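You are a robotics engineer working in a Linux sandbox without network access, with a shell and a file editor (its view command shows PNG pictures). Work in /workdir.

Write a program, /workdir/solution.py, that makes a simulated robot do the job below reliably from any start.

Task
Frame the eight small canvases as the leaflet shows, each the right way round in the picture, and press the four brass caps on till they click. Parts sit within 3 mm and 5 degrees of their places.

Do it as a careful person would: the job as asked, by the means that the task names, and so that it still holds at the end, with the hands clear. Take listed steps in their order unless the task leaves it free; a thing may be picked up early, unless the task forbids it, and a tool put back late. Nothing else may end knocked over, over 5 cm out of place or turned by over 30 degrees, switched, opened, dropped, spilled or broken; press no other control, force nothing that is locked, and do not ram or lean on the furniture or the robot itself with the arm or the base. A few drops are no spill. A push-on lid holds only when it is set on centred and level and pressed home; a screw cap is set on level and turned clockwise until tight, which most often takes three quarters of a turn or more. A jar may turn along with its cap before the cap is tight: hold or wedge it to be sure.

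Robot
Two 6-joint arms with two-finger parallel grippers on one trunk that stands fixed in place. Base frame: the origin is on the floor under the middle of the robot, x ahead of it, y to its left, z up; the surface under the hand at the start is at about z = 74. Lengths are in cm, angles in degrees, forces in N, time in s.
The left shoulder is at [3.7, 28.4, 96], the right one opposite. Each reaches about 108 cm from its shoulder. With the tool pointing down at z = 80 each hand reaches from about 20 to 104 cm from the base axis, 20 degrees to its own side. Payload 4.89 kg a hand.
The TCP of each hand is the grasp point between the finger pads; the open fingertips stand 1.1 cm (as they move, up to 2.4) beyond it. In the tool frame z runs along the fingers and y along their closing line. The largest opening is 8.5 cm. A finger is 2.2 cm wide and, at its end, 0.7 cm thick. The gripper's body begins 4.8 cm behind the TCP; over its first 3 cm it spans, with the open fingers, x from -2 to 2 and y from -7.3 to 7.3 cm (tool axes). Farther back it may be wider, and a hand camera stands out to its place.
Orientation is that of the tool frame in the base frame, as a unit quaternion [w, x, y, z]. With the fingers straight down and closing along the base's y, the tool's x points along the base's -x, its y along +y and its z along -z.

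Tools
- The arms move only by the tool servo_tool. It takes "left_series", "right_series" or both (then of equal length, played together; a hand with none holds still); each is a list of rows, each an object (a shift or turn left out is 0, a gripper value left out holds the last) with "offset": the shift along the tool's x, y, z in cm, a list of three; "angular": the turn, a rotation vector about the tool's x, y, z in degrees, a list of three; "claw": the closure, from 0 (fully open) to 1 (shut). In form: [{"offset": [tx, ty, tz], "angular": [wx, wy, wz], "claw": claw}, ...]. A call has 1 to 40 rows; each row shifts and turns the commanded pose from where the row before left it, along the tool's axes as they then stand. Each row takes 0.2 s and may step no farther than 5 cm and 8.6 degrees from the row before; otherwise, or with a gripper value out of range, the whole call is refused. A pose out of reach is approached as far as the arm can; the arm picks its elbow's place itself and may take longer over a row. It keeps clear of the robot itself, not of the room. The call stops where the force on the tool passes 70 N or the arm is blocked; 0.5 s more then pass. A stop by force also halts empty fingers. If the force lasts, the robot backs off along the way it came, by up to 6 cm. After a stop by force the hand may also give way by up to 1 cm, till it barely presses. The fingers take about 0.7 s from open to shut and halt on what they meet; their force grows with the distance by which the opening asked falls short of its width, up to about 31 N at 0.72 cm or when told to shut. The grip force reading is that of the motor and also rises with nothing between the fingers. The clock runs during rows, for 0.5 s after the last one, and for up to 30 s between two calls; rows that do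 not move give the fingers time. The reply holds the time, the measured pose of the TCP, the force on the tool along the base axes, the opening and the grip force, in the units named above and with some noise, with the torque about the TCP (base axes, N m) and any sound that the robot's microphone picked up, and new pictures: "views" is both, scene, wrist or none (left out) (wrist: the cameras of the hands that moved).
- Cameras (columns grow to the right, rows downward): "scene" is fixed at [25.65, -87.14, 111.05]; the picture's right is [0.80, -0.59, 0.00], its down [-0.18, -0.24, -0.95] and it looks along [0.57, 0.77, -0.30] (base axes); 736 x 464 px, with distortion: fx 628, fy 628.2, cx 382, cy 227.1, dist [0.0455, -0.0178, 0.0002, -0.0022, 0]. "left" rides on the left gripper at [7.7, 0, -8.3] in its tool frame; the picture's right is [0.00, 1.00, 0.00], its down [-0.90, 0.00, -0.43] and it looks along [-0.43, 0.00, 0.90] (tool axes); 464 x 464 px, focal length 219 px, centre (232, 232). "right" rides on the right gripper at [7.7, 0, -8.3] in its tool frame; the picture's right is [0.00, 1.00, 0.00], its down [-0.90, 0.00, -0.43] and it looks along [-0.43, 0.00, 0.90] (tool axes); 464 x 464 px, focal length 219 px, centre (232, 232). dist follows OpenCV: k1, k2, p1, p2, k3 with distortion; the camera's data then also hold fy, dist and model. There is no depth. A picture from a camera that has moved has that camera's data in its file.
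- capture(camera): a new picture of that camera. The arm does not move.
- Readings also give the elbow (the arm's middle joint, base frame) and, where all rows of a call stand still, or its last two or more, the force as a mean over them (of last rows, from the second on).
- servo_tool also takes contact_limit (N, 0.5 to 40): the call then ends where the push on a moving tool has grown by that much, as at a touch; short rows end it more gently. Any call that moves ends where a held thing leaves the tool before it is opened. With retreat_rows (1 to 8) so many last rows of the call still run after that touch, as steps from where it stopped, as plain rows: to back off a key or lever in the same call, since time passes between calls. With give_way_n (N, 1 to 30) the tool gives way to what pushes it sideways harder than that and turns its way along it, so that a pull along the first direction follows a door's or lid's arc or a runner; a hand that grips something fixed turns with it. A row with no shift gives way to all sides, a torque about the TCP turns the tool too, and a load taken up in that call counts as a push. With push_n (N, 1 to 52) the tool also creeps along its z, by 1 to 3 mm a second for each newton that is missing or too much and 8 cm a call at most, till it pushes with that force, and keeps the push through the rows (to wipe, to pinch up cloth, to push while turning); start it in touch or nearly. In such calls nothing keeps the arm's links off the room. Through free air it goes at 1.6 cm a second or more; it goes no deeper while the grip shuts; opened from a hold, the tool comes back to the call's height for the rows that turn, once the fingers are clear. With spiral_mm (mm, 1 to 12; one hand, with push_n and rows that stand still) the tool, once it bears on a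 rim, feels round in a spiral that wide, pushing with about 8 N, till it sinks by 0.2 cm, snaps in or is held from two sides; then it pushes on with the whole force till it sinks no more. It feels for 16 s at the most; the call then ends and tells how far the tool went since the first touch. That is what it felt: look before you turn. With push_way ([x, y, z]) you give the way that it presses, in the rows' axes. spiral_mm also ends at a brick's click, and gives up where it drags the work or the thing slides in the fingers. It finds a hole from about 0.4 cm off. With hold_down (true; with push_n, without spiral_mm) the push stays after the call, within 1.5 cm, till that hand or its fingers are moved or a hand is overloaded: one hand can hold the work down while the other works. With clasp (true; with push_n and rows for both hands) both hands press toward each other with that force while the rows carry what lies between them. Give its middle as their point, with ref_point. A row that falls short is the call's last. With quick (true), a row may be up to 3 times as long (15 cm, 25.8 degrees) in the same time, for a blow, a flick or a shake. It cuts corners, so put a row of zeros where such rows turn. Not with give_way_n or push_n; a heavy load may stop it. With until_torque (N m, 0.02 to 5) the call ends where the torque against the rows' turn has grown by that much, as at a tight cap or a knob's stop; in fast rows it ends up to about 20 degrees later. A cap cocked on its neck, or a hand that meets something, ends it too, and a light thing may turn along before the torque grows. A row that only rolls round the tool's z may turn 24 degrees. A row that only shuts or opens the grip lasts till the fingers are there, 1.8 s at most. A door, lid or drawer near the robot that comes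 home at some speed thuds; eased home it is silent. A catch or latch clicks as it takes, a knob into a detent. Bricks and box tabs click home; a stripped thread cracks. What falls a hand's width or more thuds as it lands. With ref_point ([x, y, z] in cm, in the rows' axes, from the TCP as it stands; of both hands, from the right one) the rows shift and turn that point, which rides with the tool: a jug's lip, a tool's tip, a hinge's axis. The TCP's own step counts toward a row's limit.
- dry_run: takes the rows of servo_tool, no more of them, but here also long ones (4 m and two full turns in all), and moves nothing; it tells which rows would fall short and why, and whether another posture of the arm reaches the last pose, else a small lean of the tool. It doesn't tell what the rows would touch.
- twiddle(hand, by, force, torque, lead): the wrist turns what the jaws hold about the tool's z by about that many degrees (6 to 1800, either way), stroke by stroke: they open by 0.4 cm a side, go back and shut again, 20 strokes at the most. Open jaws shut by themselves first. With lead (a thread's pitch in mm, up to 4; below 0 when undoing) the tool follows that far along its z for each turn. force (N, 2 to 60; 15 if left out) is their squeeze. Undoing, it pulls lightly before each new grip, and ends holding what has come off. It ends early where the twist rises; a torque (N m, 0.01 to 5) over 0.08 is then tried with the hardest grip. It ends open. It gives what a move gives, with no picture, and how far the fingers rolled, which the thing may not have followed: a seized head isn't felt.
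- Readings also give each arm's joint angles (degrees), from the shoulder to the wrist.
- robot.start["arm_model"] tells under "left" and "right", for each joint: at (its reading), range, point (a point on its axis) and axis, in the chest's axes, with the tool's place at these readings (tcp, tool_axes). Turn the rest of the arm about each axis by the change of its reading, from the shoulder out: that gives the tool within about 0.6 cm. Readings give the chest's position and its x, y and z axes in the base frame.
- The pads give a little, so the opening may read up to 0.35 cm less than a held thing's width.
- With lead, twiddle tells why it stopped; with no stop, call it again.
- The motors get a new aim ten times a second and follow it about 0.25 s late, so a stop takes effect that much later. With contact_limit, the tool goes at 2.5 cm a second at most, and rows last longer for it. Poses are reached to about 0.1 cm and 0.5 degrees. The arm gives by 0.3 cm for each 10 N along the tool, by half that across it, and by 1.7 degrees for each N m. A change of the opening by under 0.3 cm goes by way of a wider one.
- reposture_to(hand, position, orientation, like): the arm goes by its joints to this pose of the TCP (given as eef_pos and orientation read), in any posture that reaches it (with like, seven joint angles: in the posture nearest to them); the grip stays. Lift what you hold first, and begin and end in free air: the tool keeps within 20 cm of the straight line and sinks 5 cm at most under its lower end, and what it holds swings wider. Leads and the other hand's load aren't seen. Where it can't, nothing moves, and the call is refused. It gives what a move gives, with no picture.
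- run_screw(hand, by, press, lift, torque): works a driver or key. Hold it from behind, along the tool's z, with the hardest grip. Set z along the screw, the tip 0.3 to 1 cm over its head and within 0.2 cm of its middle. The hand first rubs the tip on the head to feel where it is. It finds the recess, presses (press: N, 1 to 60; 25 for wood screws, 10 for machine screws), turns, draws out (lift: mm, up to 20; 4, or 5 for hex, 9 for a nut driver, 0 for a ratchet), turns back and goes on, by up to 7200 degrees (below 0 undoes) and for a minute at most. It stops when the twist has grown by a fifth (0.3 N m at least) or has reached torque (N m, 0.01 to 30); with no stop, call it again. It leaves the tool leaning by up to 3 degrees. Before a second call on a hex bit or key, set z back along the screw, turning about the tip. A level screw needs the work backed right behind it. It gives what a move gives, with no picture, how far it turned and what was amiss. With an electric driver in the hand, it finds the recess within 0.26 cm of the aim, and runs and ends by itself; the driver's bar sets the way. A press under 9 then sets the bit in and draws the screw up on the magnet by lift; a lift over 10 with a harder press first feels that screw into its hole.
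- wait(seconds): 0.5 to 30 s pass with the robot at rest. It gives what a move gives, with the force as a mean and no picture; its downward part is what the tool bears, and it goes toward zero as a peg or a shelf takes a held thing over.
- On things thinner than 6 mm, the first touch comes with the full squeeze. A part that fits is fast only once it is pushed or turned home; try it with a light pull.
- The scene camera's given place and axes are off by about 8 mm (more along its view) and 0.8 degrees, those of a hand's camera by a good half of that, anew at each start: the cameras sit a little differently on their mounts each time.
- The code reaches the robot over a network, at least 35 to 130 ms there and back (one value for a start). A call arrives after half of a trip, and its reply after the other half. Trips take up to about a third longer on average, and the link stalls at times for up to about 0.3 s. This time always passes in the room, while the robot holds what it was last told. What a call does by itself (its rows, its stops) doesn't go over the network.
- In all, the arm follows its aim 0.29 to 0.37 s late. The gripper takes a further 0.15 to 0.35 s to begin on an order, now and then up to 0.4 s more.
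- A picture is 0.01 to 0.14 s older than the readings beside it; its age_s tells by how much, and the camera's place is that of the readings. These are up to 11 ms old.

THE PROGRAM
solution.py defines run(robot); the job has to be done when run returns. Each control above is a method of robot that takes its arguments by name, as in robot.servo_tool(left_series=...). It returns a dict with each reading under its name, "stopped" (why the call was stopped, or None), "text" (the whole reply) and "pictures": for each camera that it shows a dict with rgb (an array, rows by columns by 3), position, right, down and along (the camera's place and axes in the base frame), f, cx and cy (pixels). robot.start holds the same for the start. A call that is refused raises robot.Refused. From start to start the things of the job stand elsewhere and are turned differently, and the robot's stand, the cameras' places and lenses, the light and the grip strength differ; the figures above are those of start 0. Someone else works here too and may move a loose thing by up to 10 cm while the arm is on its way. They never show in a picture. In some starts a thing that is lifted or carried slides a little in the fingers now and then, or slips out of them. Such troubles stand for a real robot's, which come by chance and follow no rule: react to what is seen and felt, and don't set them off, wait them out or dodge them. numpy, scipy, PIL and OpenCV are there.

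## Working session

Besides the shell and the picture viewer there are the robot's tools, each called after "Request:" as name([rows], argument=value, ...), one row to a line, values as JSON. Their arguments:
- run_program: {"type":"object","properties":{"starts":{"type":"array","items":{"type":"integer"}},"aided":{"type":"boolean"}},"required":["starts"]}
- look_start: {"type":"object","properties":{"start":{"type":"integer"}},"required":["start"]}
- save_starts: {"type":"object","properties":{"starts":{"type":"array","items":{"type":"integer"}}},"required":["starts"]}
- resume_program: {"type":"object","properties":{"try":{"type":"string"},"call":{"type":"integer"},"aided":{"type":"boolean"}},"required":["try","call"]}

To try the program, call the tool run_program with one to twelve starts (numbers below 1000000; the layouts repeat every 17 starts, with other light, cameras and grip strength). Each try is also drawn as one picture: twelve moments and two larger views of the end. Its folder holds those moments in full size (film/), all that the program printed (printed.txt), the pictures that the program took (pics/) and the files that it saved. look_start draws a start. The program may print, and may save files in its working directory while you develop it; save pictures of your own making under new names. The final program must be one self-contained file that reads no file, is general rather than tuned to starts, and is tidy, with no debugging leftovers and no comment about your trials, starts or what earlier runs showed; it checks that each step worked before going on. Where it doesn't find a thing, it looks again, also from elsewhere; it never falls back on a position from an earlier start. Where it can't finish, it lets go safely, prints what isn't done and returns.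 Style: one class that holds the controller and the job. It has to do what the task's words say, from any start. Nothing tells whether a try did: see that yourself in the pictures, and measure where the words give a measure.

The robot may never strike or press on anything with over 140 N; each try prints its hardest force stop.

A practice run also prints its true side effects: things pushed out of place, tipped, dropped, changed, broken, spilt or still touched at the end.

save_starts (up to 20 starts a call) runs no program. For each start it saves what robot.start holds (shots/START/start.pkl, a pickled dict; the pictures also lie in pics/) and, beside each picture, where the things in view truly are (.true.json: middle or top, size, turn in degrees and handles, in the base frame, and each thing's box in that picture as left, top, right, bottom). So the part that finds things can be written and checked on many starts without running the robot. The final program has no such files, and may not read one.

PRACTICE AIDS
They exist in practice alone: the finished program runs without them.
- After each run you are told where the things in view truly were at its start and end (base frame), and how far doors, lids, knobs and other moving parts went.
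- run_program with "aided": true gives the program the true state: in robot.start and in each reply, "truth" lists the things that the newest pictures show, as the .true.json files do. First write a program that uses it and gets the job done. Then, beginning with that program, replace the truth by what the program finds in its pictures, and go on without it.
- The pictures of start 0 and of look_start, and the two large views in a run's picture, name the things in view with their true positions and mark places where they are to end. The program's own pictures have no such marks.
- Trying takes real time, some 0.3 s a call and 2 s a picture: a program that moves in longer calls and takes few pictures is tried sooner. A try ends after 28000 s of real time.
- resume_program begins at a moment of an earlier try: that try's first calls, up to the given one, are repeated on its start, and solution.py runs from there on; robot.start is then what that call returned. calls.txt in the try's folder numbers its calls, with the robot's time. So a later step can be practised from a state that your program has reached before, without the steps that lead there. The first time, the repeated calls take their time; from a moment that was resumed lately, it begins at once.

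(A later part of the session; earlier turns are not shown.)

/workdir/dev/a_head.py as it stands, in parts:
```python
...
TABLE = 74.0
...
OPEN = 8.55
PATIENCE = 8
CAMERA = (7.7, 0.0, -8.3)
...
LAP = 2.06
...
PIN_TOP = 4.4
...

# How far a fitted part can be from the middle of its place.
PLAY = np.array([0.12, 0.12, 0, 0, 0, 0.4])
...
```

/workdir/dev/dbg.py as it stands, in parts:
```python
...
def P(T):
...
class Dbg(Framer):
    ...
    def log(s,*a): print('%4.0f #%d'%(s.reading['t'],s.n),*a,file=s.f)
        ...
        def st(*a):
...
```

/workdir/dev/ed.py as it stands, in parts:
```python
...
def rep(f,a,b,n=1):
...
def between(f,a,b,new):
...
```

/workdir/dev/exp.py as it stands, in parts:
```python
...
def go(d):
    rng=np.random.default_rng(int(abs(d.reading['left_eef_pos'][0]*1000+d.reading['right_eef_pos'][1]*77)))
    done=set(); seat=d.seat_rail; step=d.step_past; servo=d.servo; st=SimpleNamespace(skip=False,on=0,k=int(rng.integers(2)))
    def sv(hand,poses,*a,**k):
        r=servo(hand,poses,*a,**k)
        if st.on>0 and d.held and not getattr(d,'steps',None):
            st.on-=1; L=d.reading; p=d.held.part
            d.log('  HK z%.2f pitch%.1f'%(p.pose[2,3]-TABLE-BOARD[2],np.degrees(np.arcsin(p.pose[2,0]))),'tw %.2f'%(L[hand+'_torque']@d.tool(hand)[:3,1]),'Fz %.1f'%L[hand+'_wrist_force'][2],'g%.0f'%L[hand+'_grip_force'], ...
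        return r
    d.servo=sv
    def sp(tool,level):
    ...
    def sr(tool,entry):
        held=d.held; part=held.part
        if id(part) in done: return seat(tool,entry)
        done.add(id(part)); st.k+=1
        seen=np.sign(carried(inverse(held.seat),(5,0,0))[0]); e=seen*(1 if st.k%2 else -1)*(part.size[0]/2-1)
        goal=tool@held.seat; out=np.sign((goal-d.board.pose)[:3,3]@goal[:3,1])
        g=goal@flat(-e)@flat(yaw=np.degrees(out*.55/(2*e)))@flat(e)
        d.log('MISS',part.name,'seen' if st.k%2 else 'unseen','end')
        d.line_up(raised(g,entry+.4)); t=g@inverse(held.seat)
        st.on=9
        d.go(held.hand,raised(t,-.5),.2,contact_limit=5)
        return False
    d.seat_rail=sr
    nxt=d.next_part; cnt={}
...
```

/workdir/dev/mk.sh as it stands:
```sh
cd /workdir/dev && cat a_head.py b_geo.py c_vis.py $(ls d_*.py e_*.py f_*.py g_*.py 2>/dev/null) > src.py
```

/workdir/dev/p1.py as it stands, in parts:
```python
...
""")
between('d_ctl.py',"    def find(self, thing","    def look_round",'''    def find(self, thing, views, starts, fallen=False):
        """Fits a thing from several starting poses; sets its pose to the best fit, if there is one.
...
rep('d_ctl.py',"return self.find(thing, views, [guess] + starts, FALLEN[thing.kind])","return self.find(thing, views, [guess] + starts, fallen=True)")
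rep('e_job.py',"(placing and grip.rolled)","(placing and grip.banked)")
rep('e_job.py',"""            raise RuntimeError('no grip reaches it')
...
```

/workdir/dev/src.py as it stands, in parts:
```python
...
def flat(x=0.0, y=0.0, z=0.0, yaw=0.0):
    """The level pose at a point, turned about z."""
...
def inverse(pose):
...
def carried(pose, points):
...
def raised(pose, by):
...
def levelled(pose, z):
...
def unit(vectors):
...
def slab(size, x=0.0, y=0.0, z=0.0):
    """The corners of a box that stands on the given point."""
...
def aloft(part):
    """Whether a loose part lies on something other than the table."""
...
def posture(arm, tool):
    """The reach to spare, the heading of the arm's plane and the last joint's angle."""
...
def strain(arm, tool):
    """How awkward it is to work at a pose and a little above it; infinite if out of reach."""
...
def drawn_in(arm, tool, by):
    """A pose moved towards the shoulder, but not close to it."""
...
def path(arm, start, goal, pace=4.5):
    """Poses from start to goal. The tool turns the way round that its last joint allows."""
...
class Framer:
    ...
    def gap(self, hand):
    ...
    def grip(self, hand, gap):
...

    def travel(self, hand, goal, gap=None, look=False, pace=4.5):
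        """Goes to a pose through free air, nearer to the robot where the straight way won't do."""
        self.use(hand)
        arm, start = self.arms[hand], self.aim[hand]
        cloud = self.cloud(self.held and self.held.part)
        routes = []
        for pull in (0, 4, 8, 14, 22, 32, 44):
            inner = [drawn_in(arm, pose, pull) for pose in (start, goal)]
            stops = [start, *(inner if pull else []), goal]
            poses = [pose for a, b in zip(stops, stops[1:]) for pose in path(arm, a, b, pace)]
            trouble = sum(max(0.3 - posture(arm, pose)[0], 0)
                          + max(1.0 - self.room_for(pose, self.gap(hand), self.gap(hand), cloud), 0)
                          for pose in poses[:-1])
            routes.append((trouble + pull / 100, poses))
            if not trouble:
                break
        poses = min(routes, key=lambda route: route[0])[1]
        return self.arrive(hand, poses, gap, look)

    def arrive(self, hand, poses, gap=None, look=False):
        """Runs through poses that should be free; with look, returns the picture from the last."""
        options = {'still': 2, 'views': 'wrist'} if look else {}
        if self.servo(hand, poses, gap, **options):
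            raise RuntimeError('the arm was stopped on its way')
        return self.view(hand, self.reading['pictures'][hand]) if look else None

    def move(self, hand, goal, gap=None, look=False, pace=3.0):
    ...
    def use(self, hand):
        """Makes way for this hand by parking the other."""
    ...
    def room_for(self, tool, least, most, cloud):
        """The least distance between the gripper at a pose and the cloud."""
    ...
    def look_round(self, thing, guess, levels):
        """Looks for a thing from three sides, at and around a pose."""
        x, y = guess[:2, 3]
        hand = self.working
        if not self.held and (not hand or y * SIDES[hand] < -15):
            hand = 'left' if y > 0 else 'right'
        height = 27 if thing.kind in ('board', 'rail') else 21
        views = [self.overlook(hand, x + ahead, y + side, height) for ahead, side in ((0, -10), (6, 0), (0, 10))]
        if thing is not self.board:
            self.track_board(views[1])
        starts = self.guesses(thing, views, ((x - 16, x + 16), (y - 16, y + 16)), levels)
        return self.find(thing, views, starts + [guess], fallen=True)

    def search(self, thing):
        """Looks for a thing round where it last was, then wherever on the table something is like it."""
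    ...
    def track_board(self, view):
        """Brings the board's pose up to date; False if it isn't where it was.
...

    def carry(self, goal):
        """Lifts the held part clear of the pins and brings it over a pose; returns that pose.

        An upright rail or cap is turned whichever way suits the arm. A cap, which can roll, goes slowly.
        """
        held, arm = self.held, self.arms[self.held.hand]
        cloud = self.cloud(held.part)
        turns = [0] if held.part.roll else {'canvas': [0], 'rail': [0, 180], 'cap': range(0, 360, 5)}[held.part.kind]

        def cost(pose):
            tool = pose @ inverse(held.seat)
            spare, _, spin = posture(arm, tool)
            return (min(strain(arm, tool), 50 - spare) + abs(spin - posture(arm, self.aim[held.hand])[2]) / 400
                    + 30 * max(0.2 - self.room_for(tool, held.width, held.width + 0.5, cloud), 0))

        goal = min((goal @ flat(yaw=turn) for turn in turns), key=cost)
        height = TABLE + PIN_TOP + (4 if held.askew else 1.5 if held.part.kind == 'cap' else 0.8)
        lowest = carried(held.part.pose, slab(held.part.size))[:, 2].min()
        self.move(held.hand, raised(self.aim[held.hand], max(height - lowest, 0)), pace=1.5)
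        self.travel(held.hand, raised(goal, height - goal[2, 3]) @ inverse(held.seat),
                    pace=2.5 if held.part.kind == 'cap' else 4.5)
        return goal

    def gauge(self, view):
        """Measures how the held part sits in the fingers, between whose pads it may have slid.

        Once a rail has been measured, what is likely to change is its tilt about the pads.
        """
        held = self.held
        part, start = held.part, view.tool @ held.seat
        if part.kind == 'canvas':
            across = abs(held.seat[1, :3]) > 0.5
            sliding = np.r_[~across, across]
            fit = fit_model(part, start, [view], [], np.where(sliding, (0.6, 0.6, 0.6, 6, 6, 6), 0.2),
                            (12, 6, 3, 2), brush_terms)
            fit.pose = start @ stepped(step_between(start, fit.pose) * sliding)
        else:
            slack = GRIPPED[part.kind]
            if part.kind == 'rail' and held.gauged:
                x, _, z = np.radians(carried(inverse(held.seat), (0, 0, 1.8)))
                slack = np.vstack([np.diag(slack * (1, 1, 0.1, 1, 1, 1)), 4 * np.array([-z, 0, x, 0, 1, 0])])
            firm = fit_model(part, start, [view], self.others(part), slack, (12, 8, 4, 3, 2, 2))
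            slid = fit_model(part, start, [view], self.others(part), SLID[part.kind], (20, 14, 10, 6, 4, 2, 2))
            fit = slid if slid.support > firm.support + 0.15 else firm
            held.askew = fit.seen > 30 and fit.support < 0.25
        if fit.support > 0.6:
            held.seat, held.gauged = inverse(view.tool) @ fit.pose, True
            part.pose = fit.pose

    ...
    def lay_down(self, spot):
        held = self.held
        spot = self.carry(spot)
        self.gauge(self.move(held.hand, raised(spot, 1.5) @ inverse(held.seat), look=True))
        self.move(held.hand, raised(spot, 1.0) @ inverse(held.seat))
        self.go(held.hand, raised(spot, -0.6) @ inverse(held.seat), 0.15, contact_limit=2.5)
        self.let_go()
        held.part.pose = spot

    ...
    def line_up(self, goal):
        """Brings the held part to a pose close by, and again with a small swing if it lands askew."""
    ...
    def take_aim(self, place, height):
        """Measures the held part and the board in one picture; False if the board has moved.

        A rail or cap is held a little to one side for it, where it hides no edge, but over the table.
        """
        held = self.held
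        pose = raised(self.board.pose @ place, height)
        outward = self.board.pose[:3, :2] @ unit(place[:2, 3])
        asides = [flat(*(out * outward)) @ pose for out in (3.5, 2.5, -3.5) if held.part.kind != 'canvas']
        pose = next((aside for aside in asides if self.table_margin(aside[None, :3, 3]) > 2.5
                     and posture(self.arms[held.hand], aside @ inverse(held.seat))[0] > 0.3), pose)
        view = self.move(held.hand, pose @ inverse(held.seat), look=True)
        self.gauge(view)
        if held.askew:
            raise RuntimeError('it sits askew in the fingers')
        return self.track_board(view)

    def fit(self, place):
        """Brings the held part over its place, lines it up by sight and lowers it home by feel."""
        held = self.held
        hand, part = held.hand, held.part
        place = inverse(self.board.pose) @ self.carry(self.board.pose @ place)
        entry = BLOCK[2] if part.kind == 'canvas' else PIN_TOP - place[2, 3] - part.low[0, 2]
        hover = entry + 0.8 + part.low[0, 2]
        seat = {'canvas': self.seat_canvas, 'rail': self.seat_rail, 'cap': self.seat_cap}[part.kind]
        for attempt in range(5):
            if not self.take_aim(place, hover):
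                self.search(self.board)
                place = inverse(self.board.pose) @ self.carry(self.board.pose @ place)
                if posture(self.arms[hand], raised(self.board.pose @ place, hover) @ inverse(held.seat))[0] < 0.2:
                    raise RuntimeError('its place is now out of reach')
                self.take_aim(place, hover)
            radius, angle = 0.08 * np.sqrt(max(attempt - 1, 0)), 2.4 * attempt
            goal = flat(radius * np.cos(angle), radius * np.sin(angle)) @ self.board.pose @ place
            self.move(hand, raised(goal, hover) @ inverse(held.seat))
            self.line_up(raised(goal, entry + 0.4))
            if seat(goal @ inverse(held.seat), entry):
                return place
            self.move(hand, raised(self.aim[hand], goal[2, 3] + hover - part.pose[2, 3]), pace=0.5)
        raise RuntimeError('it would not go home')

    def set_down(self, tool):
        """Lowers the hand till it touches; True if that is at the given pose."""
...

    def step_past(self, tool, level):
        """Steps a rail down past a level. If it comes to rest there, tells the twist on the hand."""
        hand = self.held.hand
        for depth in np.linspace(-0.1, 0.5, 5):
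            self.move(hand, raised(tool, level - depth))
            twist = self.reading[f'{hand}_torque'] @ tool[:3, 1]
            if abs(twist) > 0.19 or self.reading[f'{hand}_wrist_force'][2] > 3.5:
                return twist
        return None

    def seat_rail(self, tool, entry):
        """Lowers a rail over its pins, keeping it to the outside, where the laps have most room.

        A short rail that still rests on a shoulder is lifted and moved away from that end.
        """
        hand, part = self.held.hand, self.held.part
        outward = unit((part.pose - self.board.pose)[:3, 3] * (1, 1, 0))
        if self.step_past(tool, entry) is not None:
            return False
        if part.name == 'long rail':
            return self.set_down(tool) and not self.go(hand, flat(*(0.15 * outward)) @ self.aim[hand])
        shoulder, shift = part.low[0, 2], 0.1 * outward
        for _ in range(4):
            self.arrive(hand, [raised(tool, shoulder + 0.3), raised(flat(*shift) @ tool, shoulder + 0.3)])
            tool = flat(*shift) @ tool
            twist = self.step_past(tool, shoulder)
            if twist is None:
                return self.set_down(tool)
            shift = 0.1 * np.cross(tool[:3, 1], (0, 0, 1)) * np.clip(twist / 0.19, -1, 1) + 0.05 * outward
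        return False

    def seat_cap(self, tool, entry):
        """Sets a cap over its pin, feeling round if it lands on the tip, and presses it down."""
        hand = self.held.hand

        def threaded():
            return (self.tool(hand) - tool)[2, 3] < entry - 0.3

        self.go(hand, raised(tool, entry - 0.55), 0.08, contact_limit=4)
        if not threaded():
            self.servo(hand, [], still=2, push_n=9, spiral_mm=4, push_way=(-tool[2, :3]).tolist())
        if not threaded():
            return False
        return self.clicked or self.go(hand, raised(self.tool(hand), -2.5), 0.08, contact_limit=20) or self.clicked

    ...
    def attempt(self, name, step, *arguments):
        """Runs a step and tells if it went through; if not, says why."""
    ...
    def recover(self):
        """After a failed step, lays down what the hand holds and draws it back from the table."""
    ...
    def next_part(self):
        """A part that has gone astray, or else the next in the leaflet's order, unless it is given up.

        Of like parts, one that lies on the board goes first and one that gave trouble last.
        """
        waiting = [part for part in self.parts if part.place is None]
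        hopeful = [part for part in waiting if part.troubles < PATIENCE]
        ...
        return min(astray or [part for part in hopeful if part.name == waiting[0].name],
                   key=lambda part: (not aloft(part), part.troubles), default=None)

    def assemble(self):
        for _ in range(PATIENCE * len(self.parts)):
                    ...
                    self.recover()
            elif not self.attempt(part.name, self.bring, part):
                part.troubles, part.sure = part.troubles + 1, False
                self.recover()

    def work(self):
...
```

```bash
cd /workdir/dev; python3 - <<'EOF'
from ed import *
rep('a_head.py',"PATIENCE = 8","PATIENCE = 10")
rep('a_head.py',"""# How far a fitted part can be""","""# How high a held part is kept above what it has to clear. A rail may hang tilted in the fingers.
CLEARANCE = {'canvas': 0.8, 'rail': 2.4, 'cap': 1.1}

# How far outside its place a held part may be shown to the camera, best first.
ASIDES = {'canvas': (), 'rail': (3.5, 2.5, -3.5), 'cap': (-3.5,)}

# How far a fitted part can be""")
between('d_ctl.py',"    def travel(self","    def arrive(",'''    def route(self, hand, start, goal, pace=4.5):
        """Poses through free air, nearer to the robot where the straight way won't do."""
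        arm, cloud = self.arms[hand], self.cloud(self.held and self.held.part)
        routes = []
        for pull in (0, 4, 8, 14, 22, 32, 44):
            inner = [drawn_in(arm, pose, pull) for pose in (start, goal)]
            stops = [start, *(inner if pull else []), goal]
            poses = [pose for a, b in zip(stops, stops[1:]) for pose in path(arm, a, b, pace)]
            trouble = sum(max(0.3 - posture(arm, pose)[0], 0)
                          + max(1.0 - self.room_for(pose, self.gap(hand), self.gap(hand), cloud), 0)
                          for pose in poses[:-1])
            routes.append((trouble + pull / 100, poses))
            if not trouble:
                break
        return min(routes, key=lambda route: route[0])[1]

    def travel(self, hand, goal, gap=None, look=False):
        self.use(hand)
        return self.arrive(hand, self.route(hand, self.aim[hand], goal), gap, look)

''')
rep('d_ctl.py',"""        if thing is not self.board:
            self.track_board(views[1])
""","""        if thing is not self.board and not self.track_board(views[1]):
            self.search(self.board)
""")
between('e_job.py',"    def carry(self","    def gauge(",'''    def level_rail(self):
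        """Raises the low end of a tilted rail, which could otherwise jam on a pin when it is lifted."""
        held = self.held
        pose = held.part.pose
        if held.part.kind == 'rail' and abs(pose[2, 0]) > 0.025:
            end = flat(np.sign(pose[2, 0]) * (held.part.size[0] - LAP) / 2)
            self.move(held.hand, levelled(pose @ end, (pose @ end)[2, 3]) @ inverse(held.seat @ end), pace=0.4)

    def kept_low(self, poses, cloud):
        """A level path for the held part, let down as near as is safe to the table and what stands on it."""
        width = self.held.width
        steps = np.linspace((poses[-1] @ self.held.seat)[2, 3] - TABLE - 0.8, 0, 6)
        drops = np.array([next((by for by in steps if self.room_for(raised(pose, -by), width, width, cloud) > 1.5), 0)
                          for pose in poses])
        apart = abs(np.subtract.outer(*2 * [np.arange(len(poses))]))
        return [raised(pose, -by) for pose, by in zip(poses, (drops + 2 * np.maximum(apart - 1, 0)).min(1))]

    def carry(self, goal):
        """Lifts the held part clear of the pins and brings it over a pose; returns that pose.

        An upright rail or cap is turned whichever way suits the arm. A cap could roll off the table
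        if it fell far, so it goes low and slowly.
        """
        held, arm = self.held, self.arms[self.held.hand]
        part, cloud = held.part, self.cloud(held.part)
        turns = [0] if part.roll else {'canvas': [0], 'rail': [0, 180], 'cap': range(0, 360, 5)}[part.kind]

        def cost(pose):
            tool = pose @ inverse(held.seat)
            spare, _, spin = posture(arm, tool)
            return (min(strain(arm, tool), 50 - spare) + abs(spin - posture(arm, self.aim[held.hand])[2]) / 400
                    + 30 * max(0.2 - self.room_for(tool, held.width, held.width + 0.5, cloud), 0))

        goal = min((goal @ flat(yaw=turn) for turn in turns), key=cost)
        self.level_rail()
        height = TABLE + PIN_TOP + (4 if held.askew else CLEARANCE[part.kind])
        start = raised(self.aim[held.hand], max(height - carried(part.pose, slab(part.size))[:, 2].min(), 0))
        end = raised(goal, height - goal[2, 3]) @ inverse(held.seat)
        if part.kind == 'cap':
            start, *poses = self.kept_low([start] + self.route(held.hand, start, end, 2.5), cloud)
        else:
            poses = self.route(held.hand, start, end)
        self.move(held.hand, start, pace=1.5)
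        self.arrive(held.hand, poses)
        return goal

''')
rep('e_job.py',"np.diag(slack * (1, 1, 0.1, 1, 1, 1)), 4 *","np.diag(slack * (1, 1, 0.5, 1, 1, 1)), 4 *")
rep('e_job.py',"""        self.gauge(self.move(held.hand, raised(spot, 1.5) @ inverse(held.seat), look=True))
        self.move(held.hand, raised(spot, 1.0) @ inverse(held.seat))
""","""        self.gauge(self.arrive(held.hand, [], look=True))
        self.level_rail()
        if self.go(held.hand, raised(spot, 1.2) @ inverse(held.seat), 0.4, contact_limit=6):
            raise RuntimeError('something is in the way')
""")
rep('e_job.py',"""        A rail or cap is held a little to one side for it, where it hides no edge, but over the table.
""","""        A rail or cap is held a little to one side for it, where it hides no edge.
""")
rep('e_job.py',"for out in (3.5, 2.5, -3.5) if held.part.kind != 'canvas']","for out in ASIDES[held.part.kind]]")
rep('e_job.py',"hover = entry + 0.8 + part.low[0, 2]","hover = entry + CLEARANCE[part.kind] + part.low[0, 2]")
rep('e_job.py',"""            self.line_up(raised(goal, entry + 0.4))
            if seat(goal @ inverse(held.seat), entry):
                return place
""","""            self.line_up(raised(goal, entry + (0.8 if part.kind == 'rail' else 0.4)))
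            if seat(goal @ inverse(held.seat), entry):
                return place
            if part.kind == 'rail':
                self.gauge(self.arrive(hand, [], look=True))
                self.level_rail()
""")
between('e_job.py',"    def step_past(","    def seat_cap(",'''    def step_past(self, tool, level):
        """Steps a rail down past a level. If it comes to rest there, tells the twist on the hand.

        The twist can't grow beyond the little that turns the rail between the pads.
        """
        hand = self.held.hand
        most = np.clip(self.reading[f'{hand}_grip_force'] / 165, 0.14, 0.19)
        for depth in np.linspace(-0.1, 0.5, 5):
            self.move(hand, raised(tool, level - depth), pace=0.25)
            twist = self.reading[f'{hand}_torque'] @ tool[:3, 1]
            if abs(twist) > most or self.reading[f'{hand}_wrist_force'][2] > 3.5:
                return twist
        return None

    def slide_home(self, tool):
        """Slides a rail down its pins, easing it on in steps where it catches; True if it gets home."""
        def height():
            return (self.tool(self.held.hand) - tool)[2, 3]

        for _ in range(4):
            if self.set_down(tool) or self.step_past(tool, height() - 0.2) is not None:
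                break
        return height() < 0.45

    def seat_rail(self, tool, entry):
        """Lowers a rail over its pins, keeping it to the outside, where the laps have most room.

        A short rail that still rests on a shoulder is lifted and moved away from that end.
        """
        hand, part = self.held.hand, self.held.part
        outward = unit((part.pose - self.board.pose)[:3, 3] * (1, 1, 0))
        if self.step_past(tool, entry) is not None:
            return False
        if part.name == 'long rail':
            return self.slide_home(tool) and not self.go(hand, flat(*(0.15 * outward)) @ self.aim[hand])
        shoulder, shift = part.low[0, 2], 0.1 * outward
        for _ in range(4):
            self.arrive(hand, [raised(tool, shoulder + 0.3), raised(flat(*shift) @ tool, shoulder + 0.3)])
            tool = flat(*shift) @ tool
            twist = self.step_past(tool, shoulder)
            if twist is None:
                return self.slide_home(tool)
            shift = 0.1 * np.cross(tool[:3, 1], (0, 0, 1)) * np.clip(twist / 0.19, -1, 1) + 0.05 * outward
        return False

''')
rep('e_job.py',"key=lambda part: (not aloft(part), part.troubles), default=None)","key=lambda part: (not aloft(part), int(part.troubles)), default=None)")
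rep('e_job.py',"""            elif not self.attempt(part.name, self.bring, part):
                part.troubles, part.sure = part.troubles + 1, False
                self.recover()
""","""            elif self.attempt(part.name, self.bring, part):
                part.troubles += 0.45
            else:
                part.troubles, part.sure = part.troubles + 1, False
                self.recover()
""")
rep('exp_hook.py',"""        d.line_up(raised(g,entry+.4)); t=g@inverse(held.seat)
        st.on=9
        d.go(held.hand,raised(t,-.5),.2,contact_limit=5)
        return False
""","""        d.line_up(raised(g,entry+.8)); t=g@inverse(held.seat)
        st.on=6
        if len(done) in st.drop:
            g=goal@flat(-e)@flat(yaw=np.sign(out*e)*rng.choice([4,12,25]))@flat(e); t=g@inverse(held.seat)
            d.move(held.hand,raised(t,entry+2)); d.move(held.hand,raised(t,entry+.5))
            d.go(held.hand,raised(t,entry-1.0),.1,contact_limit=5)
            d.held=None; d.log('DROP',part.name,P(inverse(d.board.pose)@part.pose)); d.grip(held.hand,3.5)
            part.pose=levelled(part.pose,TABLE); st.on=5
            raise RuntimeError('test drop')
        for _ in range(2): d.go(held.hand,raised(t,-.5),.2,contact_limit=5)
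        return False
""")
rep('exp_hook.py',"k=int(rng.integers(2)))","k=int(rng.integers(2)),drop=(int(rng.integers(1,3)),int(rng.integers(3,6))))")
rep('exp_hook.py',">900",">1300")
rep('exp_hook.py',">6 or",">9 or")
EOF
sh mk.sh; awk 'length>120' src.py; python3 -c "import src"; cp exp_hook.py exp.py; cp stub.py ../solution.py
```

```text
(no output)
```

Request:
run_program(starts=[68,42,45,50,49,40], aided=true)

```text
start 68: the program ran to its end; ended at 846 s after 448 calls; force stops 0; side effects: none; picture: runs/036_start68/film.png
truly, at the start (base frame, cm): backing board middle [81.3, -1.7, 76.2], turned -88.0 degrees; blue mini canvas middle [76.7, 50.5, 74.8], turned -102.0 degrees; yellow mini canvas middle [70.0, 21.1, 74.8], turned -154.0 degrees; orange mini canvas middle [92.0, 33.7, 74.8], turned 83.0 degrees; purple mini canvas middle [82.1, 18.7, 74.8], turned 86.0 degrees; teal mini canvas middle [93.6, 23.0, 74.8], turned -74.0 degrees; green mini canvas middle [66.3, 50.7, 74.8], turned -116.0 degrees; brown mini canvas middle [77.9, 41.0, 74.8], turned -63.0 degrees; red mini canvas middle [81.2, 30.7, 74.8], turned -99.0 degrees; long frame rail middle [82.0, -22.1, 75.2], turned 2.0 degrees; long frame rail middle [80.8, -28.0, 75.2], turned -1.0 degrees; short frame rail middle [77.5, -35.0, 75.2], turned -5.0 degrees; short frame rail middle [73.4, -46.7, 75.2], turned -141.0 degrees; corner cap middle [92.7, -31.9, 74.8], turned -74.0 degrees; corner cap middle [88.1, -42.2, 74.8], turned -53.0 degrees; corner cap middle [109.0, -34.3, 74.8], turned 73.0 degrees
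truly, at the end (base frame, cm): backing board middle [76.1, -2.5, 76.2], turned -88.0 degrees; blue mini canvas middle [76.7, 50.5, 74.8], turned -102.0 degrees; yellow mini canvas middle [70.0, 21.1, 74.8], turned -154.0 degrees; orange mini canvas middle [92.0, 33.7, 74.8], turned 83.0 degrees; purple mini canvas middle [82.1, 18.7, 74.8], turned 86.0 degrees; teal mini canvas middle [93.6, 23.0, 74.8], turned -74.0 degrees; green mini canvas middle [66.3, 50.7, 74.8], turned -116.0 degrees; brown mini canvas middle [77.9, 41.0, 74.8], turned -63.0 degrees; red mini canvas middle [81.2, 30.7, 74.8], turned -99.0 degrees; long frame rail middle [81.1, -23.8, 75.2], turned 0.0 degrees; long frame rail middle [57.3, -5.8, 74.6], turned 127.0 degrees; short frame rail middle [77.5, -35.0, 75.2], turned -5.0 degrees; short frame rail middle [73.4, -46.7, 75.2], turned -141.0 degrees; corner cap middle [92.7, -31.9, 74.8], turned -74.0 degrees; corner cap middle [88.1, -42.2, 74.8], turned -53.0 degrees; corner cap middle [109.0, -34.3, 74.8], turned 73.0 degrees
long rail: it slipped out of the fingers
long rail: test drop
long rail: it is nowhere to be seen
long rail: it would not go home
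long rail: it would not go home
long rail: it would not go home
long rail: it would not go home
Not fitted: purple, orange, yellow, blue, red, brown, green, teal, long rail, long rail, short rail, short rail, cap, cap, cap, cap

start 42: the program ran to its end; ended at 426 s after 222 calls; force stops 0; side effects: none; picture: runs/036_start42/film.png
truly, at the start (base frame, cm): backing board middle [83.3, -2.2, 76.2], turned -94.0 degrees; blue mini canvas middle [81.6, 41.7, 74.8], turned 75.0 degrees; yellow mini canvas middle [69.8, 22.5, 74.8], turned 86.0 degrees; orange mini canvas middle [94.2, 31.5, 74.8], turned -55.0 degrees; purple mini canvas middle [80.7, 18.5, 74.8], turned 90.0 degrees; teal mini canvas middle [97.3, 18.8, 74.8], turned -93.0 degrees; green mini canvas middle [71.3, 39.6, 74.8], turned -9.0 degrees; brown mini canvas middle [67.1, 29.6, 74.8], turned 91.0 degrees; red mini canvas middle [80.4, 30.5, 74.8], turned 150.0 degrees; long frame rail middle [82.0, -21.5, 75.2], turned 1.0 degrees; long frame rail middle [81.1, -27.0, 75.2], turned 0.0 degrees; short frame rail middle [78.1, -34.0, 75.2], turned 7.0 degrees; short frame rail middle [86.1, -50.2, 75.2], turned 8.0 degrees; corner cap middle [99.7, -25.7, 74.8], turned -89.0 degrees; corner cap middle [96.3, -36.7, 74.8], turned 0.0 degrees; corner cap middle [107.2, -36.1, 74.8], turned -180.0 degrees
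truly, at the end (base frame, cm): backing board middle [76.2, -1.8, 76.2], turned -91.0 degrees; blue mini canvas middle [81.6, 41.7, 74.8], turned 75.0 degrees; yellow mini canvas middle [69.8, 22.5, 74.8], turned 86.0 degrees; orange mini canvas middle [94.2, 31.5, 74.8], turned -55.0 degrees; purple mini canvas middle [80.7, 18.5, 74.8], turned 90.0 degrees; teal mini canvas middle [97.3, 18.8, 74.8], turned -93.0 degrees; green mini canvas middle [71.3, 39.6, 74.8], turned -9.0 degrees; brown mini canvas middle [67.1, 29.6, 74.8], turned 91.0 degrees; red mini canvas middle [80.4, 30.5, 74.8], turned 150.0 degrees; long frame rail middle [65.6, -1.8, 76.3], turned 89.0 degrees; long frame rail middle [86.8, -1.8, 76.3], turned 89.0 degrees; short frame rail middle [76.0, -16.3, 76.3], turned -1.0 degrees; short frame rail middle [76.3, 12.7, 76.3], turned -1.0 degrees; corner cap middle [99.7, -25.7, 74.8], turned -89.0 degrees; corner cap middle [96.3, -36.7, 74.8], turned 0.0 degrees; corner cap middle [107.2, -36.1, 74.8], turned -180.0 degrees
long rail: test drop
Not fitted: purple, orange, yellow, blue, red, brown, green, teal, cap, cap, cap, cap

start 45: the program ran to its end; ended at 685 s after 349 calls; force stops 0; side effects: none; picture: runs/036_start45/film.png
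truly, at the start (base frame, cm): backing board middle [83.8, 7.0, 76.2], turned -88.0 degrees; blue mini canvas middle [89.2, 50.2, 74.8], turned -34.0 degrees; yellow mini canvas middle [70.1, 29.1, 74.8], turned 95.0 degrees; orange mini canvas middle [91.1, 38.2, 74.8], turned -54.0 degrees; purple mini canvas middle [81.8, 28.3, 74.8], turned 98.0 degrees; teal mini canvas middle [94.6, 28.8, 74.8], turned -107.0 degrees; green mini canvas middle [75.4, 46.3, 74.8], turned -76.0 degrees; brown mini canvas middle [67.0, 36.5, 74.8], turned 88.0 degrees; red mini canvas middle [79.2, 37.4, 74.8], turned -71.0 degrees; long frame rail middle [84.7, -15.4, 75.2], turned 5.0 degrees; long frame rail middle [80.7, -21.2, 75.2], turned -4.0 degrees; short frame rail middle [102.6, -40.9, 75.2], turned 3.0 degrees; short frame rail middle [78.0, -45.6, 75.2], turned -19.0 degrees; corner cap middle [104.2, -24.5, 74.8], turned -81.0 degrees; corner cap middle [83.3, -27.8, 74.8], turned -11.0 degrees; corner cap middle [89.9, -29.8, 74.8], turned -59.0 degrees
truly, at the end (base frame, cm): backing board middle [75.6, 4.2, 76.2], turned -85.0 degrees; blue mini canvas middle [89.2, 50.2, 74.8], turned -34.0 degrees; yellow mini canvas middle [70.1, 29.1, 74.8], turned 95.0 degrees; orange mini canvas middle [91.1, 38.2, 74.8], turned -54.0 degrees; purple mini canvas middle [81.8, 28.3, 74.8], turned 98.0 degrees; teal mini canvas middle [94.6, 28.8, 74.8], turned -107.0 degrees; green mini canvas middle [75.4, 46.3, 74.8], turned -76.0 degrees; brown mini canvas middle [67.0, 36.5, 74.8], turned 88.0 degrees; red mini canvas middle [79.2, 37.4, 74.8], turned -71.0 degrees; long frame rail middle [83.9, -18.0, 75.2], turned 0.0 degrees; long frame rail middle [56.9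, -0.3, 74.7], turned 131.0 degrees; short frame rail middle [102.6, -40.9, 75.2], turned 3.0 degrees; short frame rail middle [78.0, -45.6, 75.2], turned -19.0 degrees; corner cap middle [104.2, -24.5, 74.8], turned -81.0 degrees; corner cap middle [83.3, -27.8, 74.8], turned -11.0 degrees; corner cap middle [89.9, -29.8, 74.8], turned -59.0 degrees
long rail: it slipped out of the fingers
long rail: test drop
long rail: it is nowhere to be seen
long rail: it would not go home
long rail: it would not go home
long rail: it would not go home
Not fitted: purple, orange, yellow, blue, red, brown, green, teal, long rail, long rail, short rail, short rail, cap, cap, cap, cap

start 50: the program ran to its end; ended at 360 s after 113 calls; force stops 0; side effects: none; picture: runs/036_start50/film.png
truly, at the start (base frame, cm): backing board middle [80.5, 1.7, 76.2], turned -168.0 degrees; blue mini canvas middle [96.3, 50.3, 74.8], turned 57.0 degrees; yellow mini canvas middle [66.3, 23.0, 74.8], turned -4.0 degrees; orange mini canvas middle [96.2, 37.1, 74.8], turned 101.0 degrees; purple mini canvas middle [76.7, 25.9, 74.8], turned 64.0 degrees; teal mini canvas middle [92.8, 26.4, 74.8], turned -155.0 degrees; green mini canvas middle [81.0, 45.2, 74.8], turned 70.0 degrees; brown mini canvas middle [70.2, 41.7, 74.8], turned -61.0 degrees; red mini canvas middle [82.0, 34.9, 74.8], turned -85.0 degrees; long frame rail middle [83.9, -18.2, 75.2], turned -179.0 degrees; long frame rail middle [82.0, -22.5, 75.2], turned -1.0 degrees; short frame rail middle [76.6, -27.0, 75.2], turned 2.0 degrees; short frame rail middle [81.6, -45.5, 75.2], turned -54.0 degrees; corner cap middle [96.2, -30.5, 74.8], turned -97.0 degrees; corner cap middle [94.3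, -46.2, 74.8], turned -66.0 degrees; corner cap middle [101.3, -26.1, 74.8], turned -119.0 degrees
truly, at the end (base frame, cm): backing board middle [78.5, -2.3, 76.2], turned -179.0 degrees; blue mini canvas middle [96.3, 50.3, 74.8], turned 57.0 degrees; yellow mini canvas middle [66.3, 23.0, 74.8], turned -4.0 degrees; orange mini canvas middle [96.2, 37.1, 74.8], turned 101.0 degrees; purple mini canvas middle [76.7, 25.9, 74.8], turned 64.0 degrees; teal mini canvas middle [92.8, 26.4, 74.8], turned -155.0 degrees; green mini canvas middle [81.0, 45.2, 74.8], turned 70.0 degrees; brown mini canvas middle [70.2, 41.7, 74.8], turned -61.0 degrees; red mini canvas middle [82.0, 34.9, 74.8], turned -85.0 degrees; long frame rail middle [83.9, -17.8, 75.2], turned -180.0 degrees; long frame rail middle [86.8, -20.5, 75.2], turned -1.0 degrees; short frame rail middle [76.6, -27.0, 75.2], turned 2.0 degrees; short frame rail middle [81.6, -45.5, 75.2], turned -54.0 degrees; corner cap middle [96.2, -30.5, 74.8], turned -97.0 degrees; corner cap middle [94.3, -46.2, 74.8], turned -66.0 degrees; corner cap middle [101.3, -26.1, 74.8], turned -119.0 degrees
long rail: test drop
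long rail: the fingers did not close on it
long rail: no grip reaches it
long rail: no grip reaches it
long rail: no grip reaches it
long rail: no grip reaches it
long rail: no grip reaches it
Not fitted: purple, orange, yellow, blue, red, brown, green, teal, long rail, long rail, short rail, short rail, cap, cap, cap, cap

start 49: the program ran to its end; ended at 423 s after 230 calls; force stops 0; side effects: none; picture: runs/036_start49/film.png
truly, at the start (base frame, cm): backing board middle [81.0, -5.0, 76.2], turned -90.0 degrees; blue mini canvas middle [83.8, 48.2, 74.8], turned 173.0 degrees; yellow mini canvas middle [71.6, 17.1, 74.8], turned 116.0 degrees; orange mini canvas middle [94.4, 30.2, 74.8], turned -154.0 degrees; purple mini canvas middle [85.8, 21.2, 74.8], turned 84.0 degrees; teal mini canvas middle [98.9, 7.5, 74.8], turned 37.0 degrees; green mini canvas middle [71.6, 42.3, 74.8], turned 131.0 degrees; brown mini canvas middle [70.9, 25.6, 74.8], turned 98.0 degrees; red mini canvas middle [81.8, 30.7, 74.8], turned -90.0 degrees; long frame rail middle [88.2, -24.8, 75.2], turned 3.0 degrees; long frame rail middle [79.5, -32.0, 75.2], turned 8.0 degrees; short frame rail middle [75.1, -38.7, 75.2], turned -5.0 degrees; short frame rail middle [75.7, -44.4, 75.2], turned 6.0 degrees; corner cap middle [96.5, -41.7, 74.8], turned 29.0 degrees; corner cap middle [90.0, -52.6, 74.8], turned 142.0 degrees; corner cap middle [102.7, -33.8, 74.8], turned 122.0 degrees
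truly, at the end (base frame, cm): backing board middle [76.9, -5.1, 76.2], turned -90.0 degrees; blue mini canvas middle [83.8, 48.2, 74.8], turned 173.0 degrees; yellow mini canvas middle [71.6, 17.1, 74.8], turned 116.0 degrees; orange mini canvas middle [94.4, 30.2, 74.8], turned -154.0 degrees; purple mini canvas middle [85.8, 21.2, 74.8], turned 84.0 degrees; teal mini canvas middle [99.0, 7.5, 74.8], turned 38.0 degrees; green mini canvas middle [71.6, 42.3, 74.8], turned 131.0 degrees; brown mini canvas middle [70.9, 25.6, 74.8], turned 98.0 degrees; red mini canvas middle [81.8, 30.7, 74.8], turned -90.0 degrees; long frame rail middle [87.5, -5.1, 76.3], turned 90.0 degrees; long frame rail middle [66.3, -5.2, 76.3], turned 90.0 degrees; short frame rail middle [76.8, 9.4, 76.3], turned 0.0 degrees; short frame rail middle [77.1, -19.6, 76.3], turned 0.0 degrees; corner cap middle [96.5, -41.7, 74.8], turned 29.0 degrees; corner cap middle [90.0, -52.6, 74.8], turned 142.0 degrees; corner cap middle [102.7, -33.8, 74.8], turned 122.0 degrees
long rail: test drop
short rail: test drop
Not fitted: purple, orange, yellow, blue, red, brown, green, teal, cap, cap, cap, cap

start 40: the program ran to its end; ended at 481 s after 253 calls; force stops 0; side effects: none; picture: runs/036_start40/film.png
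truly, at the start (base frame, cm): backing board middle [78.3, 0.6, 76.2], turned 93.0 degrees; blue mini canvas middle [92.9, 49.5, 74.8], turned 44.0 degrees; yellow mini canvas middle [69.0, 24.4, 74.8], turned 94.0 degrees; orange mini canvas middle [94.6, 31.6, 74.8], turned 132.0 degrees; purple mini canvas middle [79.5, 23.7, 74.8], turned 86.0 degrees; teal mini canvas middle [93.5, 22.2, 74.8], turned -82.0 degrees; green mini canvas middle [69.6, 47.0, 74.8], turned -140.0 degrees; brown mini canvas middle [73.4, 36.6, 74.8], turned 97.0 degrees; red mini canvas middle [82.3, 34.7, 74.8], turned -171.0 degrees; long frame rail middle [80.3, -21.0, 75.2], turned -2.0 degrees; long frame rail middle [85.8, -27.9, 75.2], turned 2.0 degrees; short frame rail middle [74.8, -33.0, 75.2], turned -2.0 degrees; short frame rail middle [78.4, -49.1, 75.2], turned 5.0 degrees; corner cap middle [85.6, -39.3, 74.8], turned -66.0 degrees; corner cap middle [101.6, -41.8, 74.8], turned -122.0 degrees; corner cap middle [89.4, -32.8, 74.8], turned -111.0 degrees
truly, at the end (base frame, cm): backing board middle [76.3, -1.5, 76.2], turned 90.0 degrees; blue mini canvas middle [92.9, 49.5, 74.8], turned 44.0 degrees; yellow mini canvas middle [69.0, 24.4, 74.8], turned 94.0 degrees; orange mini canvas middle [94.6, 31.6, 74.8], turned 132.0 degrees; purple mini canvas middle [79.5, 23.7, 74.8], turned 86.0 degrees; teal mini canvas middle [93.5, 22.2, 74.8], turned -82.0 degrees; green mini canvas middle [69.6, 47.0, 74.8], turned -140.0 degrees; brown mini canvas middle [73.4, 36.6, 74.8], turned 97.0 degrees; red mini canvas middle [82.3, 34.7, 74.8], turned -171.0 degrees; long frame rail middle [86.8, -1.5, 76.3], turned 90.0 degrees; long frame rail middle [65.7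, -1.5, 76.3], turned 90.0 degrees; short frame rail middle [76.2, -16.0, 76.3], turned 0.0 degrees; short frame rail middle [76.2, 13.1, 76.3], turned 0.0 degrees; corner cap middle [85.6, -39.3, 74.8], turned -66.0 degrees; corner cap middle [101.6, -41.8, 74.8], turned -122.0 degrees; corner cap middle [89.4, -32.8, 74.8], turned -111.0 degrees
long rail: test drop
short rail: test drop
Not fitted: purple, orange, yellow, blue, red, brown, green, teal, cap, cap, cap, cap
```

```bash
cd /workdir; cp dev/bak/v033/src.py solution.py; F='s/ err \[[^]]*\]//; s/^ *[0-9]* #//; s/  */ /g; s/TRUE //g; s/RuntimeError//'; for s in 68 45; do echo "# $s"; grep -E 'MISS|rail (True|False)|GAUGE|SEARCH|found|TROUBLE|DROP|RESCUE' runs/036_start$s/log.txt | sed "$F" | cut -c1-120 | head -14; done; echo '# 50';  grep -E 'MISS|SEARCH|found|TROUBLE|DROP|RESCUE|plan|servo ' runs/036_start50/log.txt | sed "$F" | cut -c1-130 | sed -n '/DROP/,$p' | head -14; for s in 42 49 40; do echo "# $s"; grep -E 'MISS|rail (True|False)|SEARCH|found|TROUBLE|RESCUE' runs/036_start$s/log.txt | sed "$F; s/\(rail True\).*/\1/;s/\(SEARCH [a-z]*\).*/\1/" | cut -c1-100 | paste -sd'|' | cut -c1-1200; done
```

```text
# 68
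41 GAUGE [.04 -.01 .15 0 0 -.17] (82.06 -22.06 74.15 y1.97 t0.3) [82.0, -22.1] z74.0 y2.0 t0
42 TROUBLE ('it slipped out of the fingers')
44 SEARCH long rail (82.09 -22.08 74.00 y1.89 t0.0) [82.2, -22.0] z74.0 y2.0 t0
47 found long rail roll 0 (82.23 -22.03 74.00 y1.85 t0.0) [82.2, -22.0] z74.0 y2.0 t0
53 GAUGE [.01 -.02 .13 0 0 -.25] (80.81 -27.92 74.13 y-0.78 t0.3) [80.8, -27.9] z74.0 y-1.0 t0
60 MISS long rail unseen end
64 DROP long rail (1.29 -16.68 3.37 y-154.71 t0.0)
65 TROUBLE ('test drop')
67 SEARCH long rail (59.75 -2.43 74.00 y113.87 t0.0) [57.9, -3.5] z71.1 y122.0 t9
94 TROUBLE ('it is nowhere to be seen')
100 GAUGE [.01 .02 .20 0 0 .14] (82.28 -22.17 74.20 y2.03 t0.0) [82.2, -22.2] z74.0 y2.0 t0
106 MISS long rail seen end
123 rail False 3.45:-0.10/-0.2 3.46:-0.14/0.1 3.06:0.10/-2.0 3.10:0.08/-0.8 2.88:0.09/-0.7 2.53:0.03/-0.4 2.52:0.04/3.7
124 GAUGE [-.08 -.01 -.21 0 2.47 -.07] (65.92 -1.36 77.37 y88.87 t2.2) [65.9, -1.3] z76.5 y89.0 t3
# 45
43 TROUBLE ('it slipped out of the fingers')
45 SEARCH long rail (68.88 2.04 74.00 y79.27 t0.0) [78.0, -7.3] z74.0 y33.0 t12
48 found long rail roll 0 (78.10 -7.31 75.73 y32.49 t5.6) [78.0, -7.3] z74.0 y33.0 t12
49 RESCUE long rail right cost -29.4 (78.10 -7.31 75.73 y32.49 t5.6) [78.0, -7.3] z74.0 y33.0 t12
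56 GAUGE [0 -.02 .28 0 0 -.35] (83.97 -14.96 81.11 y-0.28 t0.4) [84.0, -14.9] z80.5 y0.0 t2
61 SEARCH long rail (84.00 -15.00 74.00 y0.00 t0.0) [84.1, -15.0] z74.0 y0.0 t0
64 found long rail roll 0 (84.05 -15.05 74.00 y0.40 t0.0) [84.1, -15.0] z74.0 y0.0 t0
70 GAUGE [-.02 .04 .11 0 0 -.23] (80.68 -21.09 74.11 y176.29 t0.3) [80.7, -21.1] z74.0 y-4.0 t0
73 GAUGE [-.02 0 .14 0 .31 .02] (69.04 4.54 80.91 y-87.03 t0.0) [69.0, 4.5] z80.6 y93.0 t0
76 MISS long rail unseen end
80 DROP long rail (0.20 -13.48 3.52 y12.04 t0.0)
81 TROUBLE ('test drop')
83 SEARCH long rail (62.54 4.13 74.00 y-75.10 t0.0) [57.7, 1.7] z71.1 y126.0 t11
107 TROUBLE ('it is nowhere to be seen')
# 50
62 DROP long rail (1.27 16.72 3.69 y154.87 t0.1)
63 TROUBLE ('test drop')
65 SEARCH long rail (77.39 -19.10 74.00 y-24.50 t0.0) [77.3, -18.9] z75.1 y156.0 t7
68 found long rail roll 0 (77.33 -18.94 76.09 y155.61 t2.7) [77.3, -18.9] z75.1 y156.0 t7
69 RESCUE long rail right cost -29.4 (77.33 -18.94 76.09 y155.61 t2.7) [77.3, -18.9] z75.1 y156.0 t7
72 servo F [-.26 -.72 -.06] T [-.03 .04 .13] gap 1.99
77 servo c6 left 0.14 F [.20 .10 -.60] T [0 .06 -.03] gap 1.99
78 servo c2.5 left 0.65 F [-.60 -.70 -.20] T [-.01 .18 .03] gap 1.99 TOUCH
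81 SEARCH long rail (84.00 -18.00 74.00 y180.00 t0.0) [83.9, -17.8] z74.0 y-180.0 t0
84 found long rail roll 0 (83.84 -17.85 74.00 y0.19 t0.0) [83.9, -17.8] z74.0 y-180.0 t0
84 plan long rail (81.96 -22.48 74.00 y178.95 t0.0) right (0, 0, 0) place (0.00 10.55 1.06 y0.00 t0.0) spot None 0.1s
86 SEARCH long rail (82.01 -22.51 74.00 y178.91 t0.0) [86.7, -20.8] z74.0 y-1.0 t0
90 found long rail roll 0 (86.78 -20.65 74.08 y179.13 t1.6) [86.7, -20.8] z74.0 y-1.0 t0
90 plan long rail (86.78 -20.65 74.08 y179.13 t1.6) right (0, 0, -28) place None spot (87.00 15.00 74.00 y0.00 t0.0) 0.7s
# 42
65 MISS long rail unseen end|70 TROUBLE ('test drop')|72 SEARCH long|75 found long rail roll 0 (64.84 -1.70 75.18 y92.81 t0.6) [64.8, -1.7] z75.1 y93.0 t0|77 RESCUE long rail left cost -30.4 (64.84 -1.70 75.18 y92.81 t0.6) [64.8, -1.7] z75.1 y93.0 t0|88 SEARCH long|91 found long rail roll 0 (84.00 51.00 74.00 y-0.01 t0.0) [84.0, 51.0] z74.0 y180.0 t0|103 MISS long rail seen end|118 rail True|141 rail True|156 MISS short rail unseen end|182 rail True|197 MISS short rail seen end|218 rail True
# 49
48 MISS long rail seen end|63 rail True|83 MISS long rail unseen end|88 TROUBLE ('test drop')|90 SEARCH long|93 found long rail roll 0 (93.60 -6.46 75.35 y65.34 t1.3) [93.6, -6.4] z75.1 y65.0 t1|94 RESCUE long rail right cost -30.0 (93.60 -6.46 75.35 y65.34 t1.3) [93.6, -6.4] z75.1 y65.0 t1|105 SEARCH long|108 found long rail roll 0 (87.10 -27.01 74.00 y0.20 t0.0) [87.1, -27.0] z74.0 y0.0 t0|126 rail True|140 MISS short rail seen end|160 rail True|174 MISS short rail unseen end|179 TROUBLE ('test drop')|181 SEARCH short|184 found short rail roll 0 (76.30 12.08 75.13 y15.39 t7.1) [76.4, 12.1] z73.7 y15.0 t7|186 RESCUE short rail left cost -29.4 (76.30 12.08 75.13 y15.39 t7.1) [76.4, 12.1] z73.7 y15.0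 t7|198 SEARCH short|201 found short rail roll 0 (89.94 39.06 74.00 y0.12 t0.0) [89.9, 39.1] z74.0 y0.0 t0|226 rail True
# 40
50 MISS long rail seen end|66 rail True|81 MISS long rail unseen end|88 TROUBLE ('test drop')|90 SEARCH long|93 found long rail roll 0 (87.65 -1.45 75.14 y86.73 t0.2) [87.7, -1.5] z75.1 y87.0 t0|94 RESCUE long rail right cost -29.4 (87.65 -1.45 75.14 y86.73 t0.2) [87.7, -1.5] z75.1 y87.0 t0|105 SEARCH long|108 found long rail roll 0 (83.93 -23.98 74.00 y-0.28 t0.0) [83.9, -24.0] z74.0 y0.0 t0|129 rail True|149 MISS short rail seen end|172 rail True|192 MISS short rail unseen end|197 TROUBLE ('test drop')|199 SEARCH short|203 found short rail roll 0 (75.27 17.46 75.99 y25.43 t2.3) [75.3, 17.5] z75.5 y25.0 t2|204 RESCUE short rail left cost -30.4 (75.27 17.46 75.99 y25.43 t2.3) [75.3, 17.5] z75.5 y25.0 t2|216 SEARCH short|219 found short rail roll 0 (83.99 48.04 74.00 y120.21 t0.0) [84.0, 48.0] z74.0 y-60.0 t0|232 rail False 2.48:0.35/2.9|249 rail True
```

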